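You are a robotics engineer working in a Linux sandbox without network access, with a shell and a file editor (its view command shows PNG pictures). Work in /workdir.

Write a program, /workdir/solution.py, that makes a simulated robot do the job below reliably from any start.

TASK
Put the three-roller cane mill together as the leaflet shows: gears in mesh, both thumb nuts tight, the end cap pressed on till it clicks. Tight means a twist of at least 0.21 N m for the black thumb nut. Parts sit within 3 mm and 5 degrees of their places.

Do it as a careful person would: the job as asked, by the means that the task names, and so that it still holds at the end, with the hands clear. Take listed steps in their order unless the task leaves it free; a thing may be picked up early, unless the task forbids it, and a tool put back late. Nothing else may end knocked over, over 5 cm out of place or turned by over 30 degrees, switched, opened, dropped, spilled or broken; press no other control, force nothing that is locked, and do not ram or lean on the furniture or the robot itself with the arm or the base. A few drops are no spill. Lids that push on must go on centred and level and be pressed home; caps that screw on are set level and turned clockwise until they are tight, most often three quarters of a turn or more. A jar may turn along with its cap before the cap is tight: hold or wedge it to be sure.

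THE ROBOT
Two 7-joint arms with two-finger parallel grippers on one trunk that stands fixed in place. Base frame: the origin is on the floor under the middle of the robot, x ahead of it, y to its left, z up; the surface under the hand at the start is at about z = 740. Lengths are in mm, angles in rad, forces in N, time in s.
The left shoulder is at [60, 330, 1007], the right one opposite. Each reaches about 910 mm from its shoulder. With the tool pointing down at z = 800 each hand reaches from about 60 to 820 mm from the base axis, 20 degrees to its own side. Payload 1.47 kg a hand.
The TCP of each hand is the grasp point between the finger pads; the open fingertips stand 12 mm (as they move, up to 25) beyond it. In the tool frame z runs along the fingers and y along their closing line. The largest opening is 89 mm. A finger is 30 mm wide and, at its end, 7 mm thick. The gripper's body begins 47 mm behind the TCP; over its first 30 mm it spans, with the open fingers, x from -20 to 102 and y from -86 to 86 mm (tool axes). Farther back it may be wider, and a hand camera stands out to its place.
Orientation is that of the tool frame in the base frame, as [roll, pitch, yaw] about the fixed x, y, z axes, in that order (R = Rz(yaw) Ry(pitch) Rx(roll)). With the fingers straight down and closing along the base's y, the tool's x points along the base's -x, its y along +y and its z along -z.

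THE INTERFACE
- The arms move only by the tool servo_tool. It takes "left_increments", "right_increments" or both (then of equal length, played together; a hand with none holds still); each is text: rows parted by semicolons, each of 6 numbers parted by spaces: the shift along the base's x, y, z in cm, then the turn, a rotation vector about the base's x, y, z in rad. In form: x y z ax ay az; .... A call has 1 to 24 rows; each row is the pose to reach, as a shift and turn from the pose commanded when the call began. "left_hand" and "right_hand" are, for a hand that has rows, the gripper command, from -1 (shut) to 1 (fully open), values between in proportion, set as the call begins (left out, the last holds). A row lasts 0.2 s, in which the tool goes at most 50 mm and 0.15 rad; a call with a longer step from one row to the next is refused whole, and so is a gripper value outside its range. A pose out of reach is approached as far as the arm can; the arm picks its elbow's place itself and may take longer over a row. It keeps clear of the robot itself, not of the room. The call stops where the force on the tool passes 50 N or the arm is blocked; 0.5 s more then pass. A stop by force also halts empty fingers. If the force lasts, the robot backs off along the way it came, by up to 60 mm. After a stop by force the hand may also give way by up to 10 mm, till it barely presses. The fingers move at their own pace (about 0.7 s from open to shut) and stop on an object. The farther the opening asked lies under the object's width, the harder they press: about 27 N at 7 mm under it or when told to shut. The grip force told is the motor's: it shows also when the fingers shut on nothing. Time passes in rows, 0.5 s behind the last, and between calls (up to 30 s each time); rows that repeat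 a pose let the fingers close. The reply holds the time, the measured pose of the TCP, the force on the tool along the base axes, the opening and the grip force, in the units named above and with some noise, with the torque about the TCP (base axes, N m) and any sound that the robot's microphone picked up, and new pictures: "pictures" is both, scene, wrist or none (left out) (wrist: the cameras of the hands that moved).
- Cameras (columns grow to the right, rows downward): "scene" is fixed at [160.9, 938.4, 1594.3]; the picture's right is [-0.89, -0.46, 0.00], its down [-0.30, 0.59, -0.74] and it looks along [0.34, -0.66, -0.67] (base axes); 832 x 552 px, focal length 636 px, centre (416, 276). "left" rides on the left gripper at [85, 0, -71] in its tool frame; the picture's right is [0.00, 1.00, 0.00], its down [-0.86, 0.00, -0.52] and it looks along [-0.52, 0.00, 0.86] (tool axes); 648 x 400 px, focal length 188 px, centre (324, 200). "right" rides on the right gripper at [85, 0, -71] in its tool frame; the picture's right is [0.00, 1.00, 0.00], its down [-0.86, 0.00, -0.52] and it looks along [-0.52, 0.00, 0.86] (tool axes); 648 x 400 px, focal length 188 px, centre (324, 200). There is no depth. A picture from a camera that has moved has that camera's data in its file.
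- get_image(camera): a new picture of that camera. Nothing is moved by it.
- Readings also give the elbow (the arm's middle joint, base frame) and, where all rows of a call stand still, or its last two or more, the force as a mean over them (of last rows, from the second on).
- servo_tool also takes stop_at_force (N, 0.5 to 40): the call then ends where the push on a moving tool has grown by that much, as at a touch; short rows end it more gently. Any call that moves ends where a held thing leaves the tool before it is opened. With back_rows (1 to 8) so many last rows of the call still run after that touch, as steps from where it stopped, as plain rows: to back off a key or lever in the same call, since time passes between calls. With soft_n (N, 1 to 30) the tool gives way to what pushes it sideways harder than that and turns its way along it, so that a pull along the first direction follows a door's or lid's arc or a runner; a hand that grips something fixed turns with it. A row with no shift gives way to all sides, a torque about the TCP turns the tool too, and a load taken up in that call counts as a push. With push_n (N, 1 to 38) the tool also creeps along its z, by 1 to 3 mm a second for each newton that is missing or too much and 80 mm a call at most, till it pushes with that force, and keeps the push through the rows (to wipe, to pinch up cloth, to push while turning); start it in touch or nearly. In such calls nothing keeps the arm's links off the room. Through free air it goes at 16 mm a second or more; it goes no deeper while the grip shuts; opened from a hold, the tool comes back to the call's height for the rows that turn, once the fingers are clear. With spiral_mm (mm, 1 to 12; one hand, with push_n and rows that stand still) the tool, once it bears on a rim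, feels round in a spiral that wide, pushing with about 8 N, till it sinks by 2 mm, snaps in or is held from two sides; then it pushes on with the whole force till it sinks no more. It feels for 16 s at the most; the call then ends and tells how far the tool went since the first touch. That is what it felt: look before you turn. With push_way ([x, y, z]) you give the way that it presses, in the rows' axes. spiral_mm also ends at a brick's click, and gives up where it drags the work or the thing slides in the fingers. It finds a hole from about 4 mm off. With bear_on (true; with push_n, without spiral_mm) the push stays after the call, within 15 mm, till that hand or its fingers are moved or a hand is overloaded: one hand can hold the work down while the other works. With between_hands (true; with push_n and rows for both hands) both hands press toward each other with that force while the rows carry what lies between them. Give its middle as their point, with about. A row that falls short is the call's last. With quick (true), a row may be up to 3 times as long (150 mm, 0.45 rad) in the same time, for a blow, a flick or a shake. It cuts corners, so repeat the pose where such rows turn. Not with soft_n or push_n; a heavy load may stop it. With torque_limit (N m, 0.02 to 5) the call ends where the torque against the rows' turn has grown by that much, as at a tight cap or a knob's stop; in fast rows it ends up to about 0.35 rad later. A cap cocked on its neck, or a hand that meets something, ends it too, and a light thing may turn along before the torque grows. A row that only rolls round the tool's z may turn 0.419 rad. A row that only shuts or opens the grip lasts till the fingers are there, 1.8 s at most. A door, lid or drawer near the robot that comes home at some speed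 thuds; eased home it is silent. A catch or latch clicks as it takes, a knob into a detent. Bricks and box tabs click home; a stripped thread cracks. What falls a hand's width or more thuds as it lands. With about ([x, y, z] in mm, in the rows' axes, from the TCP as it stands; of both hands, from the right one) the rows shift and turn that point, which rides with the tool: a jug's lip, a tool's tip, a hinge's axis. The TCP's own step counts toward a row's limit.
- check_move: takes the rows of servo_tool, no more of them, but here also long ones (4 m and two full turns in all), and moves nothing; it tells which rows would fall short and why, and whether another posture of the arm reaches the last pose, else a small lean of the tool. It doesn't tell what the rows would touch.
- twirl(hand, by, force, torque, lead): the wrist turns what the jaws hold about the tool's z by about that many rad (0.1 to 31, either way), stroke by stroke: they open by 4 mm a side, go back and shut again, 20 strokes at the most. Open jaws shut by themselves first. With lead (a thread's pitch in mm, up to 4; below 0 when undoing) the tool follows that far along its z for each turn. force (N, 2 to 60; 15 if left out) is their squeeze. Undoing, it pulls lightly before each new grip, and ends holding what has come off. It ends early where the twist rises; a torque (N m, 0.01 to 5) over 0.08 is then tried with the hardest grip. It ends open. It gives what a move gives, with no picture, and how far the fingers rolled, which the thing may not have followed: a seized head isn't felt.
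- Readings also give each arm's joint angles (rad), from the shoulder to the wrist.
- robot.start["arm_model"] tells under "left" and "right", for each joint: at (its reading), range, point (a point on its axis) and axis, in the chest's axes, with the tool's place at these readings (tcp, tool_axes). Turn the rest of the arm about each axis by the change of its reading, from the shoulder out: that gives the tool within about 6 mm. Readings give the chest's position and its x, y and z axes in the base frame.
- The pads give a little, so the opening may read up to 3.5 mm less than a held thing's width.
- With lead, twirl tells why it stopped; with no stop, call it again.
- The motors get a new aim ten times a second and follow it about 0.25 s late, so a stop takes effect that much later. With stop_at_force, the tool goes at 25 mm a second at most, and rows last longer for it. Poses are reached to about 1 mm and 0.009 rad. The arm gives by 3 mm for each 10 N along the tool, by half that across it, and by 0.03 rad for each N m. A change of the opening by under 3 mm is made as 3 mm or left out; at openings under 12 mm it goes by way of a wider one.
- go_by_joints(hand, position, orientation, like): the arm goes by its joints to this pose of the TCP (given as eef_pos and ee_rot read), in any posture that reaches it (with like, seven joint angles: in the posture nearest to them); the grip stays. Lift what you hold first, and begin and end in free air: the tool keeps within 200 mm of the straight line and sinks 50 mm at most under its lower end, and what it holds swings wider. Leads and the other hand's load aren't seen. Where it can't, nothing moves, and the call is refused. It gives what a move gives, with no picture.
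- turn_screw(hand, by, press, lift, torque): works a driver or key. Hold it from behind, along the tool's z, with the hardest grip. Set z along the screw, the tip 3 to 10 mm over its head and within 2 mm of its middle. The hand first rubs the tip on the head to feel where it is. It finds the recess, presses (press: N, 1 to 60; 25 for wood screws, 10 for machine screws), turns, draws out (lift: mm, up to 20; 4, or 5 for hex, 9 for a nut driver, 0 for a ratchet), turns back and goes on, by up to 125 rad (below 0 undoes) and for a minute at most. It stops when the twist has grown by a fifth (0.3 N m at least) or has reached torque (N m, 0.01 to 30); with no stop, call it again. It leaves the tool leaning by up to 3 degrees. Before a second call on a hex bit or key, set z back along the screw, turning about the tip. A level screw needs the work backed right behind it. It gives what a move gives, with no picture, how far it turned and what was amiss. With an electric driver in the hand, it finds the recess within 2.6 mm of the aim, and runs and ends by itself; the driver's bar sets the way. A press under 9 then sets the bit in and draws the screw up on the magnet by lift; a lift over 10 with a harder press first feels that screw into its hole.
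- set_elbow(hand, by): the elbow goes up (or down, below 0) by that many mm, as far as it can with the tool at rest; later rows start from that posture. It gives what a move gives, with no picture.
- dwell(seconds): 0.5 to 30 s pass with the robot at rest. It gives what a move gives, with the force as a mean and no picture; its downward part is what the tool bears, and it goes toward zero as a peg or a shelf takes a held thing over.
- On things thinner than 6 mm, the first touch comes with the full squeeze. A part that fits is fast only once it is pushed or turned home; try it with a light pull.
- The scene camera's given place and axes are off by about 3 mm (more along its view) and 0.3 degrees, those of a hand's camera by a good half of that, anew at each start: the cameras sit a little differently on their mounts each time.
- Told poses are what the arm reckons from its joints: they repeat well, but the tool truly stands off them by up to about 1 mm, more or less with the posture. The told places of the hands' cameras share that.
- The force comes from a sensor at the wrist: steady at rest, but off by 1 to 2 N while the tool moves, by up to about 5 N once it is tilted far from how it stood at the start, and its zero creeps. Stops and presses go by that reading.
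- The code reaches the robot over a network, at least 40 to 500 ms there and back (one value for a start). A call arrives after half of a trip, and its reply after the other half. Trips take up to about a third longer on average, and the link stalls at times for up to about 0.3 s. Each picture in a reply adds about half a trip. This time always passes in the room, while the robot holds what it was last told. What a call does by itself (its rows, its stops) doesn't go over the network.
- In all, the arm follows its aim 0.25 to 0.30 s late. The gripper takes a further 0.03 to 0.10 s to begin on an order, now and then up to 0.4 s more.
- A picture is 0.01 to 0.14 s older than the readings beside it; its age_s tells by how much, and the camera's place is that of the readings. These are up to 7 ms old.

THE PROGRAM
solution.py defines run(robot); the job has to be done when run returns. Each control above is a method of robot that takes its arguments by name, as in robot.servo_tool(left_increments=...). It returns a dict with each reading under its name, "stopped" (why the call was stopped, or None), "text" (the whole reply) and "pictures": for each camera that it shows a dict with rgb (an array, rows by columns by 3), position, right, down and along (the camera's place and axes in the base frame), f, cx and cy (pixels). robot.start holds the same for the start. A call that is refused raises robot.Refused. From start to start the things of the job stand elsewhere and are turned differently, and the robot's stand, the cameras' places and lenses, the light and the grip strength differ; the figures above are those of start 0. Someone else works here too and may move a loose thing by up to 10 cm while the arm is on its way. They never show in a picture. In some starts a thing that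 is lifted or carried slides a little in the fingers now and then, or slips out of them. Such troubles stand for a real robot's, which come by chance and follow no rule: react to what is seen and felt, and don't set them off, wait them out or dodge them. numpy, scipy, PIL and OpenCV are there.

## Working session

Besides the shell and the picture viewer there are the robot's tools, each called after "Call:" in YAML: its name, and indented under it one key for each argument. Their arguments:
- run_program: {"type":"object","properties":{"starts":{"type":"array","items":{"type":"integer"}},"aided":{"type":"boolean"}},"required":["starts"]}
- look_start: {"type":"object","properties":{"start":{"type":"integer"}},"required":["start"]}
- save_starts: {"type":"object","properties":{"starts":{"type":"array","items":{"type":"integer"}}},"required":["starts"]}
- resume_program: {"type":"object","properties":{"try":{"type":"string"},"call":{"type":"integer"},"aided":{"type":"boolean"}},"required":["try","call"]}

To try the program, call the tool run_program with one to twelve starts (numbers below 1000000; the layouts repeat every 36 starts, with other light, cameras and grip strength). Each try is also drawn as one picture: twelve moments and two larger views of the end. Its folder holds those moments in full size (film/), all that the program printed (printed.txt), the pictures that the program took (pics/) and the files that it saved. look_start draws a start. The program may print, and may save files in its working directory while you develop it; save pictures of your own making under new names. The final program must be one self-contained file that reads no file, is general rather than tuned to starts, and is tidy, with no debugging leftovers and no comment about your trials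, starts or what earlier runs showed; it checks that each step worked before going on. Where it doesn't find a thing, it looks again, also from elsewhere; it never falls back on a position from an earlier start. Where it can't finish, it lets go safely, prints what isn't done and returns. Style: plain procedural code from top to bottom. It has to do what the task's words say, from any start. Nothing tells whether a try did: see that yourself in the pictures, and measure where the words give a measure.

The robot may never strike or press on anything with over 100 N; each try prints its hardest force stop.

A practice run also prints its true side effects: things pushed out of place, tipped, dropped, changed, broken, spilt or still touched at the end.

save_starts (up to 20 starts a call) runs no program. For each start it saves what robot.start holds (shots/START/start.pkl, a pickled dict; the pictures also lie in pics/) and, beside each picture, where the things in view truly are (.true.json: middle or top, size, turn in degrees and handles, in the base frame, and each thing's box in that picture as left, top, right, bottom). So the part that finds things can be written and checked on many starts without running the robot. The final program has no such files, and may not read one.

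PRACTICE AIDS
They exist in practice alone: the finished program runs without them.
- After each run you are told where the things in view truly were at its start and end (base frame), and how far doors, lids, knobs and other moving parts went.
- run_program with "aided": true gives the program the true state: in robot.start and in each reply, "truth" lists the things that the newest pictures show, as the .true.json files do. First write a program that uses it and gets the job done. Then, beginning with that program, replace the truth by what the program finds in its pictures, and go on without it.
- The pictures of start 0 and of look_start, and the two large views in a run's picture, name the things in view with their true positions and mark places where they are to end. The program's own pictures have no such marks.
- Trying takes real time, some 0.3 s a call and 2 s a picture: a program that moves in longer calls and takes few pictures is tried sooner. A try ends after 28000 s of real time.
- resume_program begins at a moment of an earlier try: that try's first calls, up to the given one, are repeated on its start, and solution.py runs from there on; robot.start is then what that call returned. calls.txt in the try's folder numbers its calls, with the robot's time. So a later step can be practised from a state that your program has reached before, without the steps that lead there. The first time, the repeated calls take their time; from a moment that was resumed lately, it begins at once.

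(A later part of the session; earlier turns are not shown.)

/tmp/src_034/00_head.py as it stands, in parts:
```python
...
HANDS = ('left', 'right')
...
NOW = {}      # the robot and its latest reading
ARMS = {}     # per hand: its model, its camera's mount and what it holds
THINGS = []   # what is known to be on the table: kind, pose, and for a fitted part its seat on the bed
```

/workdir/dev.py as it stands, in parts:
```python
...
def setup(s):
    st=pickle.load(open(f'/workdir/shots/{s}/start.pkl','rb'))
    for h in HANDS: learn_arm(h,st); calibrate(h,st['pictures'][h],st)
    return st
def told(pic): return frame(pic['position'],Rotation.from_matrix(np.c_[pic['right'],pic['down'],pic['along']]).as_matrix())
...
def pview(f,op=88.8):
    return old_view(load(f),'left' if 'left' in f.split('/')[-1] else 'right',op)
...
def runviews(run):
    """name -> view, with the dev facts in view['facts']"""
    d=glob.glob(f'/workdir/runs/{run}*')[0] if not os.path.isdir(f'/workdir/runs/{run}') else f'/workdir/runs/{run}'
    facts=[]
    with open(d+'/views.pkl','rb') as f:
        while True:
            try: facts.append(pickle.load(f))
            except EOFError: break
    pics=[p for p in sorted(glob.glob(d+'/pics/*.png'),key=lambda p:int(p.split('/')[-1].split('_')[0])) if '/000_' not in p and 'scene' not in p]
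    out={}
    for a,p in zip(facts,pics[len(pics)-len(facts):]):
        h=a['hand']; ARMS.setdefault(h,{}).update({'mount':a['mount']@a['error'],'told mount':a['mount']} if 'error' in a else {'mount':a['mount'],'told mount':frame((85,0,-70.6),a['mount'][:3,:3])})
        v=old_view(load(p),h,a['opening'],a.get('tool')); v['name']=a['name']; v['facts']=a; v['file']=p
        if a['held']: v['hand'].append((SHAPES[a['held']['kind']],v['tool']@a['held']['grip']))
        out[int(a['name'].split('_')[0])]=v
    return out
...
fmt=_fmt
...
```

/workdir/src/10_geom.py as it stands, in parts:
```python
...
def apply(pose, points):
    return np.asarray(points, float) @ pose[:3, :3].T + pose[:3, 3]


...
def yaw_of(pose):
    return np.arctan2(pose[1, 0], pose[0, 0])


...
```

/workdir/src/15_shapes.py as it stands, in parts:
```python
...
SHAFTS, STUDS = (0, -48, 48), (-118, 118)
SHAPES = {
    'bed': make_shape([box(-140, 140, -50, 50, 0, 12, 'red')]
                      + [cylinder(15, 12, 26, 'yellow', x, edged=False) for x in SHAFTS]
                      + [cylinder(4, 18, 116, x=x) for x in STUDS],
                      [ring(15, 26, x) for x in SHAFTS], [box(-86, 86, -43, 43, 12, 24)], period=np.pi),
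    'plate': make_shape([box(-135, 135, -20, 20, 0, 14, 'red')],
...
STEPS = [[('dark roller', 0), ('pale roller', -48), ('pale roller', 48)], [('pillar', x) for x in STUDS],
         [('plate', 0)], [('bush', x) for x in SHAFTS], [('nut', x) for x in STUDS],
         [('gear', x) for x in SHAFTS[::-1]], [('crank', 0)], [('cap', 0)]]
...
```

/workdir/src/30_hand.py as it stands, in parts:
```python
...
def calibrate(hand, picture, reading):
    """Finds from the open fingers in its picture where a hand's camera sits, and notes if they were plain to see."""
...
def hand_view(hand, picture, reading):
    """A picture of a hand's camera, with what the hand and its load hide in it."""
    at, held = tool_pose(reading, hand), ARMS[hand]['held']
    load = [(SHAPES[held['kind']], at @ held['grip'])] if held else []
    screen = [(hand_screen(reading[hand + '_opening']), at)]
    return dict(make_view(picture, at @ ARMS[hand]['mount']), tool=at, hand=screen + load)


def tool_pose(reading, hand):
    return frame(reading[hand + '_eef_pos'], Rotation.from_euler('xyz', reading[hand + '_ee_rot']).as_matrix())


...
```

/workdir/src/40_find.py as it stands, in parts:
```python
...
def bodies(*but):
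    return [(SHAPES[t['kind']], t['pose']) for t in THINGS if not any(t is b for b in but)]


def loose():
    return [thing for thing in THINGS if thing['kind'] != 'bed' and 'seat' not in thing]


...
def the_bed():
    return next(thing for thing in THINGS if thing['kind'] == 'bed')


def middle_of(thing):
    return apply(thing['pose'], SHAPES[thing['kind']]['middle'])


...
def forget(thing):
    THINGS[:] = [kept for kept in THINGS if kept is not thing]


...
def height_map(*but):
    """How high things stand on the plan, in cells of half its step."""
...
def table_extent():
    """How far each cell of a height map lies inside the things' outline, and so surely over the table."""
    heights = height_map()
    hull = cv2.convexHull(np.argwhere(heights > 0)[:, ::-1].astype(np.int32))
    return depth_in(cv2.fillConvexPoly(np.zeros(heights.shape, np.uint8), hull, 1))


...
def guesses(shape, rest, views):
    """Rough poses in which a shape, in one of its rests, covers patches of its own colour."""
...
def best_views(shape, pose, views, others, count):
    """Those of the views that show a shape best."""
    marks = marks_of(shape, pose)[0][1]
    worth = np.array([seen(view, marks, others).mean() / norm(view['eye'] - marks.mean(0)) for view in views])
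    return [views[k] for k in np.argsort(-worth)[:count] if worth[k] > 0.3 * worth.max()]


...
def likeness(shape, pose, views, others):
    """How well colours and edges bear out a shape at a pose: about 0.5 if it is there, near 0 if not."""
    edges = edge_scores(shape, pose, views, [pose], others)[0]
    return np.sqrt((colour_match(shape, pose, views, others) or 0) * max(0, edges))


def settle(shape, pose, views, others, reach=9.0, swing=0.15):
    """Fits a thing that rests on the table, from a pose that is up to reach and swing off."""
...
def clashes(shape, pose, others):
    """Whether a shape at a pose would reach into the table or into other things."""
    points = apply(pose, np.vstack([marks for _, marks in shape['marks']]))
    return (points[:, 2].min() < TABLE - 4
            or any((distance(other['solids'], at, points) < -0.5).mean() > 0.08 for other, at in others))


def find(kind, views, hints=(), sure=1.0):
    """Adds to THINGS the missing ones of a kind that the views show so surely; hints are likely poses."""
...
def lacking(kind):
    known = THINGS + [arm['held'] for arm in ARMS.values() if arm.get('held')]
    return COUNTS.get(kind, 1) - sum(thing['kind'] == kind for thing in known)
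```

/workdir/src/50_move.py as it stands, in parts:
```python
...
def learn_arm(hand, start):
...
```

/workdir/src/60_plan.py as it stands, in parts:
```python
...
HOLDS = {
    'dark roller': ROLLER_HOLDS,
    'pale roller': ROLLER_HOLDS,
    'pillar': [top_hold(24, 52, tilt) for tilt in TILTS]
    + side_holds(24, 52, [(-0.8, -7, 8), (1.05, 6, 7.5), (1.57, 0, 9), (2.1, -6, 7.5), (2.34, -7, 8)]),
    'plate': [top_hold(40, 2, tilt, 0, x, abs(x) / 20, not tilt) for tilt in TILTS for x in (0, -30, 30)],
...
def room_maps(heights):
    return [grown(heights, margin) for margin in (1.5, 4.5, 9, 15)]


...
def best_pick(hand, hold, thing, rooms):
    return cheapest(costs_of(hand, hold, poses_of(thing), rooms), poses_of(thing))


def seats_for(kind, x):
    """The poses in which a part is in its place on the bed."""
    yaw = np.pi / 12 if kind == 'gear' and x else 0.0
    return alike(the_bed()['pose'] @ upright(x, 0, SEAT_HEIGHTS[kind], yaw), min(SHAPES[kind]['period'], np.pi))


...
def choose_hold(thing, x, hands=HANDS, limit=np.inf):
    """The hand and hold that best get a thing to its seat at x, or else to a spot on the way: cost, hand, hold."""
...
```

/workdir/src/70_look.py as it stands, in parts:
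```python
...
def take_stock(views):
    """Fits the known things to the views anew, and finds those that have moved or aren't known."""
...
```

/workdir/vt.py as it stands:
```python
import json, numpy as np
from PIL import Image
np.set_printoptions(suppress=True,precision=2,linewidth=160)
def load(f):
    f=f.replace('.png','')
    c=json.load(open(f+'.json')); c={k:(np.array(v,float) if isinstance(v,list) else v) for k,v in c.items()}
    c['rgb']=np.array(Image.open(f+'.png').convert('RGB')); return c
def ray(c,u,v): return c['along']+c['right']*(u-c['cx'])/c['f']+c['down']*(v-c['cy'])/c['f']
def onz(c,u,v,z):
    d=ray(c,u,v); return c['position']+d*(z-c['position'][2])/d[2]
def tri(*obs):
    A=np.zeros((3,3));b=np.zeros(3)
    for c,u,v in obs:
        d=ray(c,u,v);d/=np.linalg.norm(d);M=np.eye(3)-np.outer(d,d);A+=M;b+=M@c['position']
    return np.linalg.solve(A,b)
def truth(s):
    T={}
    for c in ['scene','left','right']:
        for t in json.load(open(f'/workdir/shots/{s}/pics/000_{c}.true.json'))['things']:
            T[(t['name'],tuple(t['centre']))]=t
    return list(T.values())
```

View /workdir/v/m.png

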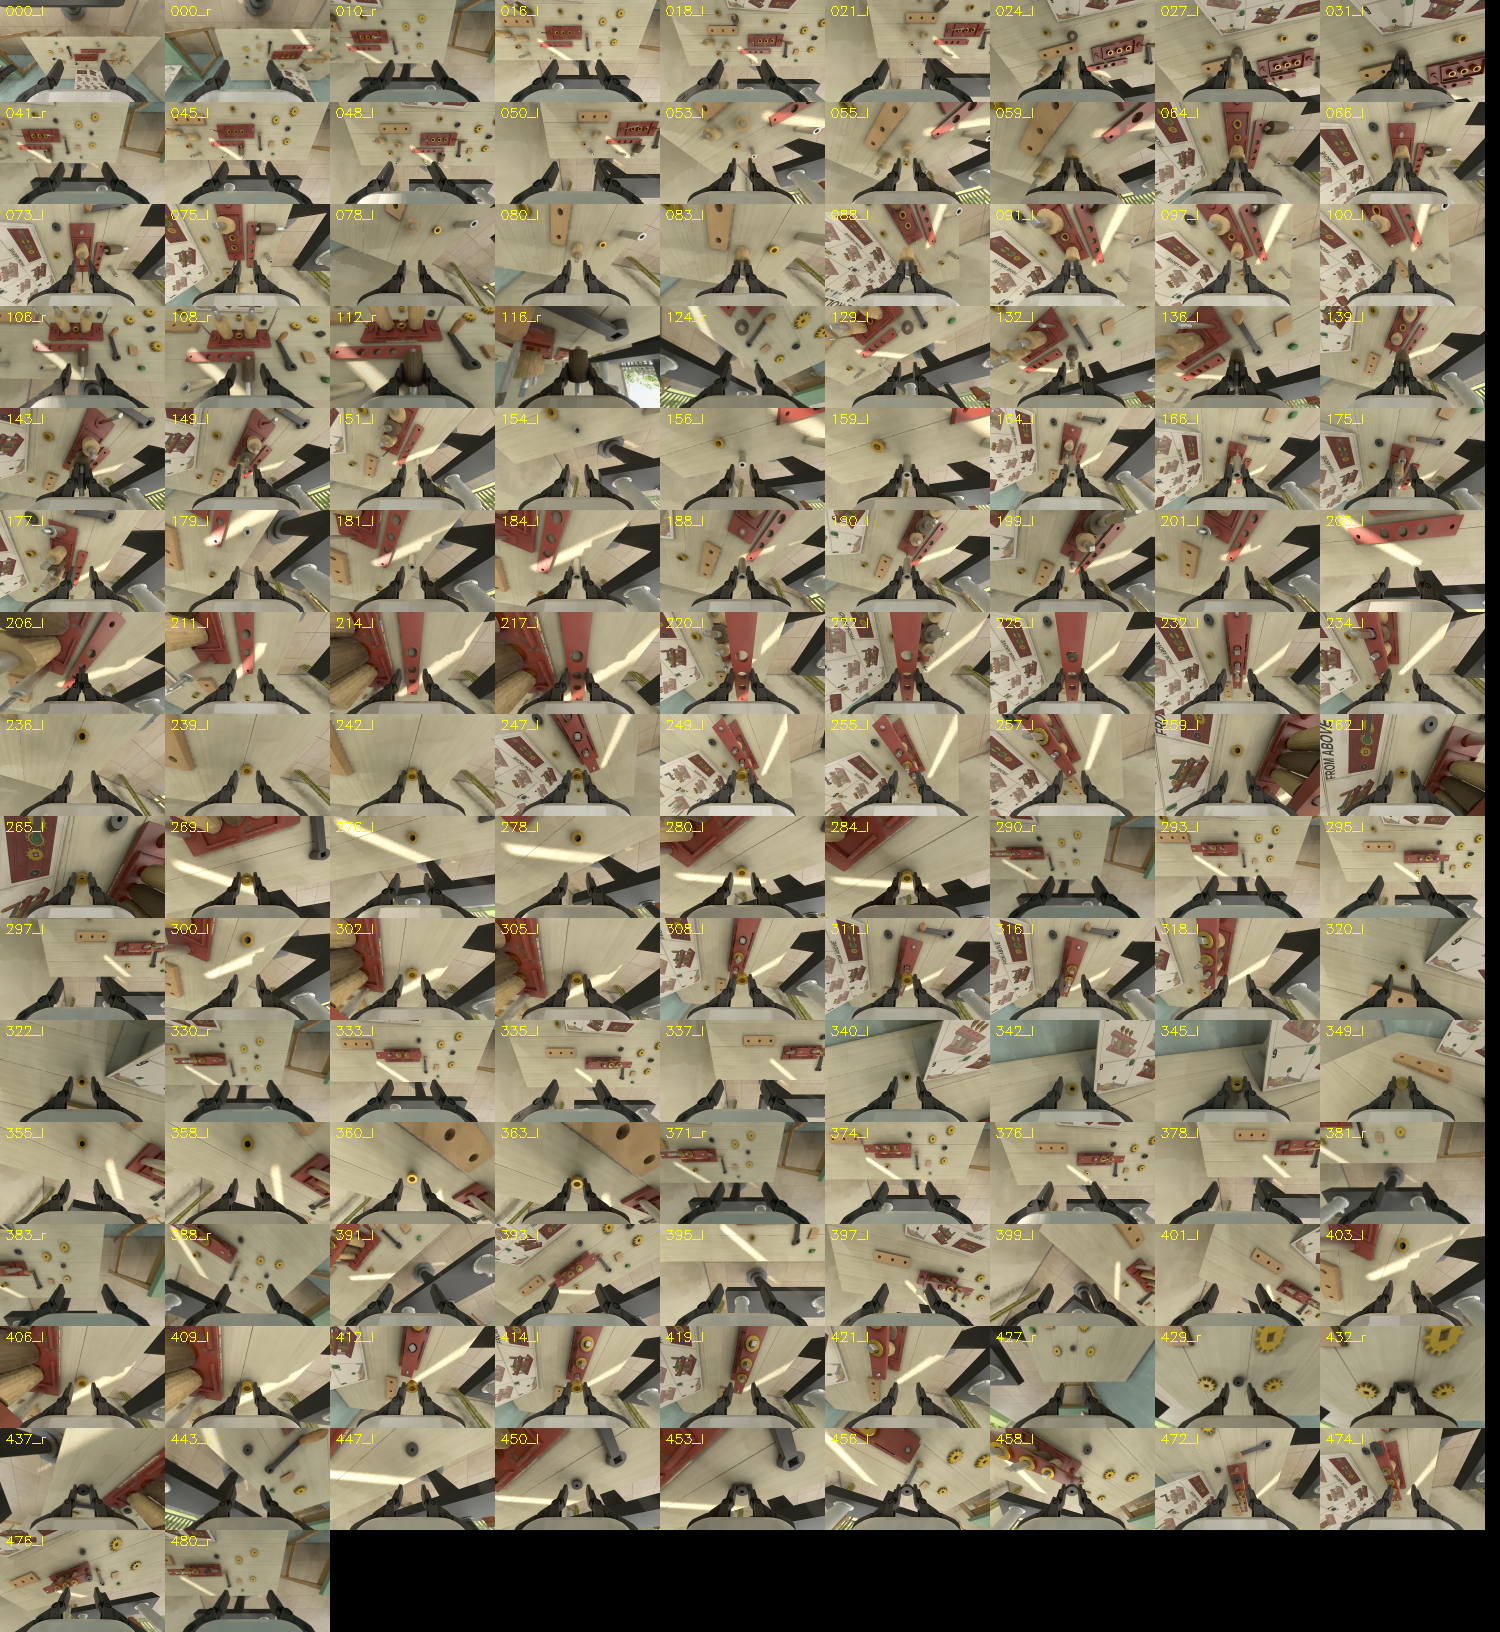

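```bash
cd /workdir; cat > /tmp/b.py <<'E'
from dev import *
import dev; dev.dev_draw=lambda *a,**k:None
st=setup(101); NOW['reading']=st; NOW.update(missed=[],faults=[],surveys=0)
d='runs/035_start101/pics/'
for h in HANDS: ARMS[h]['told mount']=inv(tool_pose(st,h))@told(st['pictures'][h])
num=lambda p:int(p.split('/')[-1].split('_')[0])
fs=sorted([f for f in glob.glob(d+'*.png') if 'scene' not in f],key=num)
def V(a,b): return [pview(f) for f in fs if a<=num(f)<=b]
def show(tag): print(tag,'; '.join(t['kind']+fmt(t['pose']) for t in THINGS if 'seat' not in t and t['kind'] in('leaflet','bed','nut','bush','rack','pillar')),'lacking',[k for k in SHAPES if lacking(k)],flush=True)
def fit(k,x):
    b=the_bed(); c=[t for t in loose() if t['kind']==k]
    if c: forget(min(c,key=lambda t:t['pose'][1,3]))
    seat=seats_for(k,x)[0]; THINGS.append(dict(kind=k,pose=seat,seat=inv(b['pose'])@seat))
def side(xs): return sorted(xs,key=lambda x:apply(the_bed()['pose'],[x,0,0])[1])
THINGS.clear(); take_stock([hand_view(h,st['pictures'][h],st) for h in HANDS]+V(10,21)); show(1)
NOW.update(table=table_extent(), front=min(middle_of(thing)[0] for thing in THINGS) - 70)
take_stock(V(41,50)); show(2)
for step in STEPS[:3]:
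    for k,x in step: fit(k,x)
fit('bush',0)
take_stock(V(290,297)); show(3)
fit('bush',side(SHAFTS)[0])
take_stock(V(330,337)); show(4)
take_stock(V(371,378)); show(5)
take_stock(V(371,401)); show(5.5)
fit('bush',side(SHAFTS)[2]); fit('nut',side(STUDS)[0])
def test():
    for n in [t for t in loose() if t['kind']=='nut']:
        rooms=room_maps(height_map(n))
        print('   ',choose_hold(n,side(STUDS)[1])[:2],[(h,[round(float(best_pick(h,ho,n,rooms)[0]),1) for ho in HOLDS['nut'][:4]]) for h in HANDS],flush=True); forget(n)
test()
for a,b in ((480,487),(494,501),(508,516),(522,529),(537,544),(555,563)):
    take_stock(V(a,b)); show(a); test()
E
time ./py /tmp/b.py
```

```text
1 bed<629.6 213.7 740.3|0.0 0.0 90.8>; leaflet<850.4 289.3 741.6|0.0 -60.0 -3.5>; rack<708.2 546.2 740.1|0.0 0.0 90.0>; bush<821.1 569.0 740.1|0.0 0.0 -0.0>; bush<768.6 224.5 739.8|0.0 0.0 -0.0>; bush<518.4 610.1 739.4|0.0 0.0 0.0>; nut<735.1 87.4 740.3|0.0 0.0 0.0>; nut<651.0 -179.9 740.1|0.0 0.0 0.0>; pillar<453.1 547.2 739.8|0.0 0.0 0.0>; pillar<834.2 157.5 753.7|179.7 89.2 86.0> lacking []
2 bed<629.4 213.8 740.3|0.0 0.0 90.8>; leaflet<843.0 283.8 741.5|0.0 -60.0 -3.7>; rack<708.3 546.5 739.9|0.0 0.0 89.9>; bush<820.8 569.1 740.1|0.0 0.0 -0.0>; bush<768.5 224.6 739.4|0.0 0.0 -0.0>; bush<518.4 609.9 739.6|0.0 0.0 0.0>; nut<735.0 87.5 740.5|0.0 0.0 0.0>; nut<650.8 -179.8 740.6|0.0 0.0 0.0>; pillar<452.7 547.1 739.5|0.0 0.0 0.0>; pillar<841.2 154.9 753.6|179.8 88.8 86.8> lacking []
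3 bed<629.5 213.5 740.1|0.0 0.0 90.7>; leaflet<842.0 286.8 742.7|0.0 -60.0 -3.7>; rack<707.8 546.2 739.9|0.0 0.0 90.2>; bush<820.5 568.5 739.5|0.0 0.0 -0.0>; nut<734.5 87.3 740.4|0.0 0.0 0.0>; nut<650.8 -179.9 740.9|0.0 0.0 0.0>; bush<490.1 228.9 740.6|0.0 0.0 0.0> lacking []
4 bed<629.5 213.6 740.2|0.0 0.0 90.8>; leaflet<841.2 287.0 744.7|0.0 -60.0 -3.8>; rack<708.0 546.3 740.2|0.0 0.0 90.0>; nut<734.6 87.0 740.5|0.0 0.0 0.0>; nut<650.8 -179.7 741.5|0.0 0.0 0.0>; bush<886.7 552.4 740.0|0.0 0.0 0.0> lacking []
5 bed<629.5 214.0 740.0|0.0 0.0 90.8>; rack<708.4 546.7 739.5|0.0 0.0 89.9>; nut<734.7 87.6 740.7|0.0 0.0 0.0>; nut<650.5 -179.2 741.9|0.0 0.0 0.0>; bush<886.7 552.4 740.0|0.0 0.0 0.0>; leaflet<847.3 21.7 743.0|0.0 -60.0 176.6> lacking []
5.5 bed<629.3 214.4 739.4|0.0 0.0 90.8>; rack<708.8 546.6 740.3|0.0 0.0 90.0>; nut<734.7 87.9 740.3|0.0 0.0 0.0>; nut<651.9 -179.6 741.8|0.0 0.0 0.0>; leaflet<846.2 19.4 743.1|0.0 -60.0 176.4>; bush<511.1 267.6 740.3|0.0 0.0 0.0> lacking []
    (inf, None) [('left', [inf, inf, inf, inf]), ('right', [inf, inf, inf, inf])]
480 bed<629.8 213.3 740.1|0.0 0.0 90.8>; rack<708.2 546.7 739.6|0.0 0.0 90.1>; leaflet<851.1 285.1 743.5|0.0 -60.0 -0.4>; nut<734.9 87.5 740.2|0.0 0.0 0.0> lacking []
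    (np.float64(9.953357528130464), 'left') [('left', [inf, 0.5, 1.6, 1.7]), ('right', [inf, inf, 2.4, 1.8])]
494 bed<629.6 213.9 740.0|0.0 0.0 90.7>; rack<708.2 546.5 739.9|0.0 0.0 89.9>; leaflet<849.9 288.6 743.3|0.0 -60.0 -3.4>; nut<735.0 87.4 740.3|0.0 0.0 0.0> lacking []
    (np.float64(9.816159564488741), 'left') [('left', [inf, 0.4, 0.6, 0.7]), ('right', [inf, inf, 2.4, 1.8])]
508 bed<629.7 214.0 739.6|0.0 0.0 90.8>; rack<708.8 546.7 738.9|0.0 0.0 90.1>; leaflet<842.3 286.6 743.7|0.0 -60.0 -3.7>; nut<735.0 87.4 740.2|0.0 0.0 0.0> lacking []
    (np.float64(9.953374309583653), 'left') [('left', [inf, 0.5, 1.6, 1.7]), ('right', [inf, inf, 2.4, 1.8])]
522 bed<629.7 213.6 740.1|0.0 0.0 90.8>; rack<708.2 547.4 738.9|0.0 0.0 90.0>; leaflet<841.1 287.0 744.7|0.0 -60.0 -3.7>; nut<734.7 87.5 740.3|0.0 0.0 0.0> lacking []
    (np.float64(9.95339130522171), 'left') [('left', [inf, 0.5, 1.5, 1.7]), ('right', [inf, inf, 2.4, 1.8])]
537 bed<629.6 214.0 739.9|0.0 0.0 90.8>; rack<708.8 546.9 738.8|0.0 0.0 89.9>; leaflet<841.4 287.0 744.8|0.0 -60.0 -3.7>; nut<734.8 87.4 740.2|0.0 0.0 0.0> lacking []
    (np.float64(9.816219216364507), 'left') [('left', [inf, 0.4, 0.6, 0.7]), ('right', [inf, inf, 2.4, 1.8])]
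555 bed<629.7 213.8 740.0|0.0 0.0 90.8>; rack<708.3 546.5 739.3|0.0 0.0 90.1>; leaflet<841.3 287.1 745.1|0.0 -60.0 -3.7>; nut<734.8 87.5 740.2|0.0 0.0 0.0> lacking []
    (np.float64(9.953419043855279), 'left') [('left', [inf, 0.5, 1.6, 1.7]), ('right', [inf, inf, 2.4, 1.8])]
real	2m28.235s
user	2m13.099s
sys	0m1.813s
```

```bash
cd /workdir; grep -n "leaflet" src/*.py | cut -c1-200; grep -n "LEAST_LIKENESS =" -A3 src/*.py; cat build.sh
```

```text
src/00_head.py:1:"""Puts the three-roller cane mill together as its leaflet shows.
src/15_shapes.py:46:def leaflet_shape():
src/15_shapes.py:47:    """The leaflet leans on its prop, and is known by the red view from above in its corner."""
src/15_shapes.py:61:    'leaflet': leaflet_shape(),
src/15_shapes.py:83:LEAST_LIKENESS = {'bed': 0.45, 'plate': 0.55, 'leaflet': 0.35, 'rack': 0.45, 'dark roller': 0.35, 'pale roller': 0.35,
src/15_shapes.py:100:# The leaflet's steps: each part's kind, and where along the bed it goes.
src/40_find.py:35:    """Those parts of a step of the leaflet that are not fitted yet."""
src/40_find.py:269:    beside = grown(height_map(*(thing for thing in THINGS if thing['kind'] == 'leaflet')), 20)[::2, ::2]
src/50_move.py:81:    fixed = [thing for thing in THINGS if thing['kind'] in ('bed', 'leaflet') or 'seat' in thing]
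src/60_plan.py:60:CRANK_WAY = heading(-0.9)  # the bed's ends are alike; the crank is put over the one to the right, as in the leaflet
src/70_look.py:55:    for kind in ('bed', 'leaflet'):
src/70_look.py:103:        if norm((thing['pose'][:3, 3] - view['eye'])[:2]) < 230 and thing['kind'] != 'leaflet':
src/80_job.py:423:    """Works through the leaflet's steps. After a mishap it looks all over; it gives up when it gets no further."""
src/15_shapes.py:83:LEAST_LIKENESS = {'bed': 0.45, 'plate': 0.55, 'leaflet': 0.35, 'rack': 0.45, 'dark roller': 0.35, 'pale roller': 0.35,
src/15_shapes.py-84-                  'block': 0.3, 'crank': 0.38, 'gear': 0.26, 'bush': 0.43, 'nut': 0.43, 'cap': 0.43, 'pillar': 0.36}
src/15_shapes.py-85-COUNTS = {'pale roller': 2, 'gear': 3, 'bush': 3, 'nut': 2, 'pillar': 2}
src/15_shapes.py-86-
#!/bin/bash
# build.sh          -> dev solution.py ; build.sh final -> solution.py without dev lines
cd /workdir
if [ "$1" = final ]; then cat $(ls src/*.py | grep -v dev) | grep -v '#DEV$' > solution.py
else cat src/*.py $2 > solution.py; fi
python -c "import ast;ast.parse(open('solution.py').read())" && wc -l solution.py
```

```bash
cd /workdir; sed -n 44,58p src/15_shapes.py; sed -n 1,66p src/70_look.py | grep -v '^$' | sed -n 10,62p; cat > /tmp/c.py <<'E'
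# first survey of every unaided run: the leaflet that is found, and the rivals
from dev import *
import dev; dev.dev_draw=lambda *a,**k:None
num=lambda p:int(p.split('/')[-1].split('_')[0])
def go(d):
    s=int(d.split('start')[1]); 
    st=pickle.load(open(f'/workdir/shots/{s%36}/start.pkl','rb'))
    st['pictures']={h:load(f'{d}/pics/000_{h}.png') for h in HANDS}
    for h in HANDS:
        learn_arm(h,st); ARMS[h]['told mount']=MOUNT0[h]
        at=told(st['pictures'][h])@inv(MOUNT0[h]); st[h+'_eef_pos']=at[:3,3]; st[h+'_ee_rot']=Rotation.from_matrix(at[:3,:3]).as_euler('xyz')
        calibrate(h,st['pictures'][h],st)
    NOW.clear(); NOW.update(reading=st,missed=[],faults=[],surveys=0); THINGS.clear()
    fs=sorted([f for f in glob.glob(d+'/pics/*.png') if 'scene' not in f and '/000_' not in f],key=num)
    views=[hand_view(h,st['pictures'][h],st) for h in HANDS]+[pview(f) for f in fs[:4]]
    for k in SHAPES:
        if k=='leaflet': break
        find(k,views)
    shape,others=SHAPES['leaflet'],bodies(); out=[]
    for pose in guesses(shape,shape['rests'][0],views):
        chosen=best_views(shape,pose,views,others,3)
        if chosen and not clashes(shape,pose,others):
            pose=settle(shape,pose,chosen,others); out.append((likeness(shape,pose,chosen,others),pose))
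    out.sort(key=lambda o:-o[0]); b=the_bed()['pose']
    print(d[5:],'bed',fmt(b)[:12],' | '.join('%.2f (%.0f %.0f %.0f)'%(l,p[0,3],p[1,3],np.degrees(yaw_of(p))) for l,p in out[:3]),flush=True)
st0=pickle.load(open('/workdir/shots/0/start.pkl','rb'))
MOUNT0={h:inv(tool_pose(st0,h))@told(st0['pictures'][h]) for h in HANDS}
for d in sys.argv[1:]:
    try: go(d)
    except Exception as e: print(d,'ERR',repr(e))
E
ls -d runs/*start* | wc -l; ls -d runs/02[0-9]_* | tr '\n' ' '; (./py /tmp/c.py runs/035_start10[0-4] > /tmp/c1.txt &  ./py /tmp/c.py runs/035_start10[5-9] > /tmp/c2.txt; wait); cat /tmp/c1.txt /tmp/c2.txt
```

```text
def leaflet_shape():
    """The leaflet leans on its prop, and is known by the red view from above in its corner."""
    sheet = make_shape([box(21, 70, -194, -57, -1, 0, 'red'), box(0, 300, -210.5, 210.5, -1, 0, 'steel')],
                       period=2 * np.pi)
    return dict(sheet, rests=[frame((0, 0, 3), (0, -np.pi / 3, 0))])


SHAFTS, STUDS = (0, -48, 48), (-118, 118)
SHAPES = {
    'bed': make_shape([box(-140, 140, -50, 50, 0, 12, 'red')]
                      + [cylinder(15, 12, 26, 'yellow', x, edged=False) for x in SHAFTS]
                      + [cylinder(4, 18, 116, x=x) for x in STUDS],
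                      [ring(15, 26, x) for x in SHAFTS], [box(-86, 86, -43, 43, 12, 24)], period=np.pi),
def take_stock(views):
    """Fits the known things to the views anew, and finds those that have moved or aren't known."""
    for thing in THINGS[:]:
        shape, others = SHAPES[thing['kind']], bodies(thing)
        chosen = best_views(shape, thing['pose'], views, others, 3)
        if thing['kind'] == 'bed':
            fit_mill(chosen)
        elif 'seat' not in thing and chosen:
            thing['pose'] = settle(shape, thing['pose'], chosen, others)
            note('resurvey', thing['kind'], likeness(shape, thing['pose'], chosen, others))  #DEV
            if likeness(shape, thing['pose'], chosen, others) < 0.7 * LEAST_LIKENESS[thing['kind']]:
                forget(thing)
    for kind in SHAPES:
        if lacking(kind):
            find(kind, views)
    for crank in loose():
        if crank['kind'] == 'crank' and lacking('block') and lean_of(crank['pose']) < 0.06:
            # A crank that lies level rests on the block, and hides it.
            x, y, _ = apply(crank['pose'], [108, 0, 0])
            THINGS.append(dict(kind='block', pose=upright(x, y, TABLE, yaw_of(crank['pose']))))
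def survey(views):
    """Looks over the whole table, and again from nearer if anything is missing; each survey from other places.
    A part that is needed now is then sought on top of other things. At last even a faint likeness is taken for it,
    as it is looked at closely before it is picked up.
    """
    aside = 30 * min(NOW['surveys'], 1) * heading(2.4 * NOW['surveys'])
    NOW['surveys'] += 1
    for lookouts in LOOKOUTS:
        for hand, x, y, z, yaw in lookouts:
            make_way(hand)
            poses = [raised(hand, frame(aside + (x, y, z), hand_turn(yaw, 0.25)), z + up) for up in range(0, 150, 20)]
            travel(hand, first_free(hand, poses, FULL_OPENING), FULL_OPENING)
            views.append(look(hand))
        take_stock(views)
        note('SURVEY lacks', [kind for kind in SHAPES if lacking(kind)])  #DEV
        if not any(lacking(kind) for kind in SHAPES if kind != 'block'):
            break
    for kind in ('bed', 'leaflet'):
        if lacking(kind):
            raise RuntimeError('the %s is not found' % kind)
    if 'table' not in NOW:
        NOW.update(table=table_extent(), front=min(middle_of(thing)[0] for thing in THINGS) - 70)
    for kind in dict(next_step()):
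        for place in perches(kind, views) if lacking(kind) else ():
            if find_perched(kind, place, views_round(kind, place)):
                break
        if lacking(kind):
            find(kind, views, sure=0.65)
129
runs/020_start1 runs/020_start10 runs/020_start11 runs/020_start14 runs/020_start20 runs/020_start26 runs/020_start28 runs/020_start29 runs/021_start1 runs/021_start10 runs/021_start11 runs/021_start14 runs/021_start20 runs/021_start26 runs/021_start28 runs/021_start29 runs/022_start1 runs/022_start14 runs/022_start20 runs/022_start29 runs/022_start3 runs/022_start34 runs/022_start5 runs/022_start7 runs/023_start29 runs/024_start29 runs/025_start36 runs/025_start44 runs/025_start48 runs/025_start49 runs/025_start51 runs/025_start52 runs/025_start53 runs/025_start54 runs/025_start55 runs/025_start57 runs/025_start58 runs/025_start65 runs/026_start38 runs/026_start53 runs/026_start59 runs/026_start60 runs/026_start61 runs/026_start63 runs/026_start65 runs/026_start66 runs/026_start67 runs/026_start68 runs/026_start69 runs/026_start71 runs/027_start13 runs/027_start18 runs/027_start21 runs/027_start25 runs/027_start3 runs/027_start33 runs/027_start5 runs/027_start8 runs/028_start3 runs/029_start25 035_start100 bed <409.9 179.9 0.69 (673 115 6) | 0.38 (669 162 6) | 0.38 (678 69 6)
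035_start101 bed <630.9 214.8 0.55 (848 288 -3) | 0.20 (911 33 -173) | 0.14 (983 157 -123)
035_start102 bed <529.1 132.4 0.68 (728 182 4) | 0.33 (729 129 6) | 0.32 (721 227 6)
035_start103 bed <592.2 250.1 0.61 (839 258 1) | 0.23 (865 1 179) | 0.18 (1011 112 -126)
035_start104 bed <529.5 266.5 0.63 (758 241 0) | 0.25 (741 286 6) | 0.22 (781 394 -11)
035_start105 bed <581.3 293.4 0.61 (808 289 4) | 0.32 (795 360 6) | 0.26 (885 38 -178)
035_start106 bed <609.9 279.5 0.64 (775 298 1) | 0.27 (838 55 -180) | 0.25 (759 360 6)
035_start107 bed <588.6 205.7 0.50 (824 289 -5) | 0.35 (866 31 174) | 0.19 (875 117 -173)
035_start108 bed <608.6 175.9 0.53 (817 152 6) | 0.30 (887 -90 -169) | 0.25 (809 237 6)
035_start109 bed <616.4 51.5  0.55 (820 83 -3) | 0.28 (807 129 4) | 0.25 (853 -167 -175)
```

```bash
cd /workdir; L=(runs/022_* runs/025_* runs/026_* runs/027_* runs/021_start1[01] runs/021_start2[68]); n=${#L[@]}; (./py /tmp/c.py ${L[@]:0:$((n/2))} > /tmp/c1.txt &  ./py /tmp/c.py ${L[@]:$((n/2))} > /tmp/c2.txt; wait); cat /tmp/c1.txt /tmp/c2.txt | awk '{split($1,a,"start"); print a[2]%36, $0}' | sort -n | cut -c1-110
```

```text
0 025_start36 bed <609.3 175.6 0.59 (824 159 4) | 0.24 (1031 78 -99) | 0.20 (900 -95 -172)
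1 022_start1 bed <616.3 50.0  0.56 (817 82 -2) | 0.24 (850 -169 -177) | 0.23 (818 150 -3)
2 026_start38 bed <600.4 206.5 0.57 (818 169 1) | 0.27 (818 260 -1) | 0.23 (826 19 172)
3 022_start3 bed <531.9 101.7 0.65 (749 198 9) | 0.32 (759 139 9) | 0.31 (735 301 9)
3 027_start3 bed <532.0 101.8 0.65 (750 198 9) | 0.34 (759 139 9) | 0.30 (735 301 9)
5 022_start5 bed <577.8 125.1 0.65 (798 103 0) | 0.38 (798 49 0) | 0.27 (780 154 7)
5 027_start5 bed <577.7 125.3 0.65 (798 103 0) | 0.38 (798 49 0) | 0.27 (780 155 6)
7 022_start7 bed <531.3 297.9 0.64 (763 268 -2) | 0.31 (766 368 -2) | 0.26 (818 14 179)
8 025_start44 bed <538.1 124.9 0.64 (790 253 -3) | 0.30 (841 1 177) | 0.22 (819 402 -14)
8 027_start8 bed <537.0 123.3 0.65 (785 251 -2) | 0.29 (839 -7 176) | 0.24 (794 366 -8)
10 021_start10 bed <641.1 257.9 0.58 (779 167 2) | 0.29 (767 237 5) | 0.26 (818 -80 180)
11 021_start11 bed <507.2 126.0 0.43 (757 78 3) | 0.29 (738 146 7) | 0.27 (830 -170 -177)
12 025_start48 bed <618.9 143.1 0.66 (863 204 -3) | 0.25 (869 -56 176) | 0.24 (876 43 177)
13 025_start49 bed <525.1 228.1 0.59 (769 156 -3) | 0.27 (818 -104 180) | 0.23 (778 257 -7)
13 027_start13 bed <528.2 229.8 0.63 (772 157 -3) | 0.25 (788 316 -8) | 0.25 (819 -103 -180)
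14 022_start14 bed <701.4 256.8 0.64 (893 263 -1) | 0.30 (926 10 -176) | 0.22 (1068 210 -92)
15 025_start51 bed <475.5 285.9 0.62 (712 280 7) | 0.38 (707 331 7) | 0.20 (742 238 -8)
16 025_start52 bed <550.8 174.6 0.55 (780 263 -3) | 0.29 (785 363 -4) | 0.25 (839 13 -179)
17 025_start53 bed <568.4 265.7 0.58 (828 284 -3) | 0.40 (880 26 176) | 0.26 (951 21 -142)
17 026_start53 bed <568.2 265.8 0.57 (827 284 -3) | 0.34 (883 23 177) | 0.24 (943 6 -147)
18 025_start54 bed <534.8 152.5 0.51 (751 40 5) | 0.30 (741 117 6) | 0.20 (770 202 -7)
18 027_start18 bed <535.5 150.9 0.67 (755 41 3) | 0.32 (741 114 7) | 0.32 (759 -21 3)
19 025_start55 bed <540.0 248.1 0.61 (783 228 1) | 0.28 (846 -32 179) | 0.25 (766 306 6)
20 022_start20 bed <547.5 204.6 0.58 (767 281 -6) | 0.23 (777 394 -7) | 0.20 (746 330 7)
21 025_start57 bed <549.0 242.5 0.63 (775 281 7) | 0.25 (755 367 10) | 0.23 (865 47 -162)
21 027_start21 bed <548.1 244.4 0.66 (774 286 7) | 0.23 (903 137 -142) | 0.22 (877 52 -157)
22 025_start58 bed <583.5 207.5 0.64 (806 98 8) | 0.34 (792 194 8) | 0.25 (890 -144 -169)
23 026_start59 bed <541.9 276.8 0.46 (785 192 -1) | 0.28 (837 -65 177) | 0.22 (796 146 1)
24 026_start60 bed <604.0 77.2  0.63 (832 57 5) | 0.25 (908 -180 -167) | 0.09 (964 -35 -113)
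25 026_start61 bed <532.4 228.4 0.60 (769 209 -3) | 0.28 (767 308 -1) | 0.24 (837 -40 -173)
25 027_start25 bed <532.3 228.9 0.39 (781 209 -1) | 0.23 (785 369 -7) | 0.22 (830 -33 -179)
26 021_start26 bed <609.0 273.4 0.61 (825 313 -5) | 0.38 (862 45 173) | 0.32 (818 264 -7)
27 026_start63 bed <583.5 140.4 0.65 (784 207 1) | 0.27 (842 -52 176) | 0.24 (777 142 7)
28 021_start28 bed <409.5 179.9 0.63 (674 116 6) | 0.33 (669 159 6) | 0.31 (679 64 6)
29 022_start29 bed <632.3 216.8 0.47 (841 292 -5) | 0.35 (869 283 -0) | 0.31 (872 136 176)
29 025_start65 bed <630.0 218.5 0.56 (842 291 -4) | 0.23 (902 35 -171) | 0.13 (737 60 98)
29 026_start65 bed <629.8 218.3 0.56 (842 291 -4) | 0.22 (899 25 -172) | 0.13 (737 60 98)
30 026_start66 bed <529.9 131.6 0.65 (729 180 4) | 0.32 (730 128 6) | 0.32 (721 232 6)
31 026_start67 bed <590.4 251.0 0.59 (837 259 1) | 0.26 (886 7 -172) | 0.16 (1042 197 -93)
32 026_start68 bed <531.5 262.7 0.53 (762 239 1) | 0.25 (744 305 6) | 0.25 (819 -5 180)
33 026_start69 bed <581.4 292.9 0.58 (809 287 3) | 0.33 (889 34 -176) | 0.32 (795 362 7)
33 027_start33 bed <582.1 294.1 0.65 (808 292 3) | 0.32 (795 364 7) | 0.21 (815 199 168)
34 022_start34 bed <610.4 278.4 0.62 (775 298 1) | 0.26 (838 56 179) | 0.24 (758 359 7)
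35 026_start71 bed <591.4 208.4 0.51 (824 296 -3) | 0.29 (868 37 174) | 0.24 (875 -14 176)
```

```bash
cd /workdir; for d in runs/02[2-9]_* runs/03[0-5]_*; do f=$d/printed.txt; s=$(grep -o "the [a-z ]* slipped" $f | sed 's/the //; s/ slipped//' | tr '\n' ','); e=$(grep -E "^(The mill|Not done)" $f | cut -c1-45); [ -n "$s" -o "$e" != "The mill is together." ] && echo "${d#runs/} [$s] $e"; done; cat drops.py | head -30
```

```text
022_start1 [gear,] The mill is together.
022_start20 [bush,gear,crank,] The mill is together.
023_start29 [] 
024_start29 [] 
025_start36 [nut,gear,] The mill is together.
025_start52 [bush,] The mill is together.
025_start53 [gear,] The mill is together.
025_start55 [crank,] The mill is together.
025_start65 [gear,crank,] The mill is together.
026_start53 [bush,] The mill is together.
026_start65 [gear,] The mill is together.
026_start66 [pale roller,] Not done: a pale roller is not fitted; a pill
026_start67 [plate,bush,cap,] The mill is together.
026_start68 [pale roller,pillar,gear,gear,] The mill is together.
026_start69 [pillar,] The mill is together.
027_start13 [bush,cap,] The mill is together.
027_start18 [bush,] The mill is together.
027_start21 [bush,gear,] The mill is together.
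027_start3 [] Not done: a cap is not fitted.
027_start33 [gear,cap,] The mill is together.
027_start5 [] Not done: a dark roller is not fitted; a pale
027_start8 [crank,crank,] The mill is together.
028_start3 [] Not done: a nut is not fitted; a nut is not f
029_start25 [] Not done: a plate is not fitted; a bush is no
030_start33 [] Not done: a plate is not fitted; a bush is no
031_start5 [] Not done: a dark roller is not fitted; a pale
032_start33 [] Not done: a gear is not fitted; a gear is not
033_start21 [] Not done: a cap is not fitted.
034_start13 [crank,crank,] Not done: a crank is not fitted; a cap is not
035_start101 [dark roller,bush,bush,gear,] The mill is together.
035_start106 [pale roller,pale roller,] The mill is together.
035_start107 [bush,nut,] The mill is together.
035_start108 [pillar,bush,gear,] The mill is together.
035_start109 [pale roller,] Not done: a pale roller is not fitted; a pill

# ---- practice only: lets parts fall onto other things, to try the recovery
_fit_part, _assemble, _survey = fit_part, assemble, survey
_dice, _dropped = [None], set()
PATIENCE = 5
_KIND = {'pale short roller':'pale roller','dark long roller':'dark roller','brass bush':'bush','yellow gear':'gear','aluminium pillar':'pillar','red bridge plate':'plate','mill crank':'crank','black thumb nut':'nut','green end cap':'cap'}
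def fit_part(hand, kind, x):
    if _dice[0] is None: _dice[0] = np.random.default_rng(int(the_bed()['pose'][0, 3] * 100))
    d = _dice[0]; held = ARMS[hand]['held']
    if (kind, x) not in _dropped and d.random() < (0.2 if 'roller' in kind or kind in ('plate', 'pillar') else 0.6):
        _dropped.add((kind, x))
        bases = [t for t in THINGS if t['kind'] in ('rack', 'plate') and 'seat' not in t]
        base = bases[d.integers(len(bases))] if bases and d.random() < 0.25 else the_bed()
        half = SHAPES[base['kind']]['solids'][0]['half']
        for _ in range(30):
            target = apply(base['pose'], d.uniform(-1, 1, 3) * half * [1, 1, 0])
            part = tool(hand) @ held['grip']
            goal = frame(tool(hand)[:3, 3] + target - apply(part, SHAPES[kind]['middle']), tool(hand)[:3, :3])
            goal = shifted(goal, UP * (16 - clearance(laden_cloud(hand), [goal], grown(height_map(), 14))[0]))
            if solve_joints(hand, [goal])[1][0] and spare_reach(hand, goal) > 10:
                travel(hand, goal); ARMS[hand]['held'] = None
                follow(hand, [tool(hand)] * 3, opening=gap(hand) + 20)
                note('DROP', kind, base['kind'], apply(inv(base['pose']), target), goal)
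                NOW['dropped'] = kind
                raise RuntimeError('let fall: ' + kind)
    _dropped.add((kind, x))
    _fit_part(hand, kind, x)
def survey(views):
    try: _survey(views)
    finally:
```

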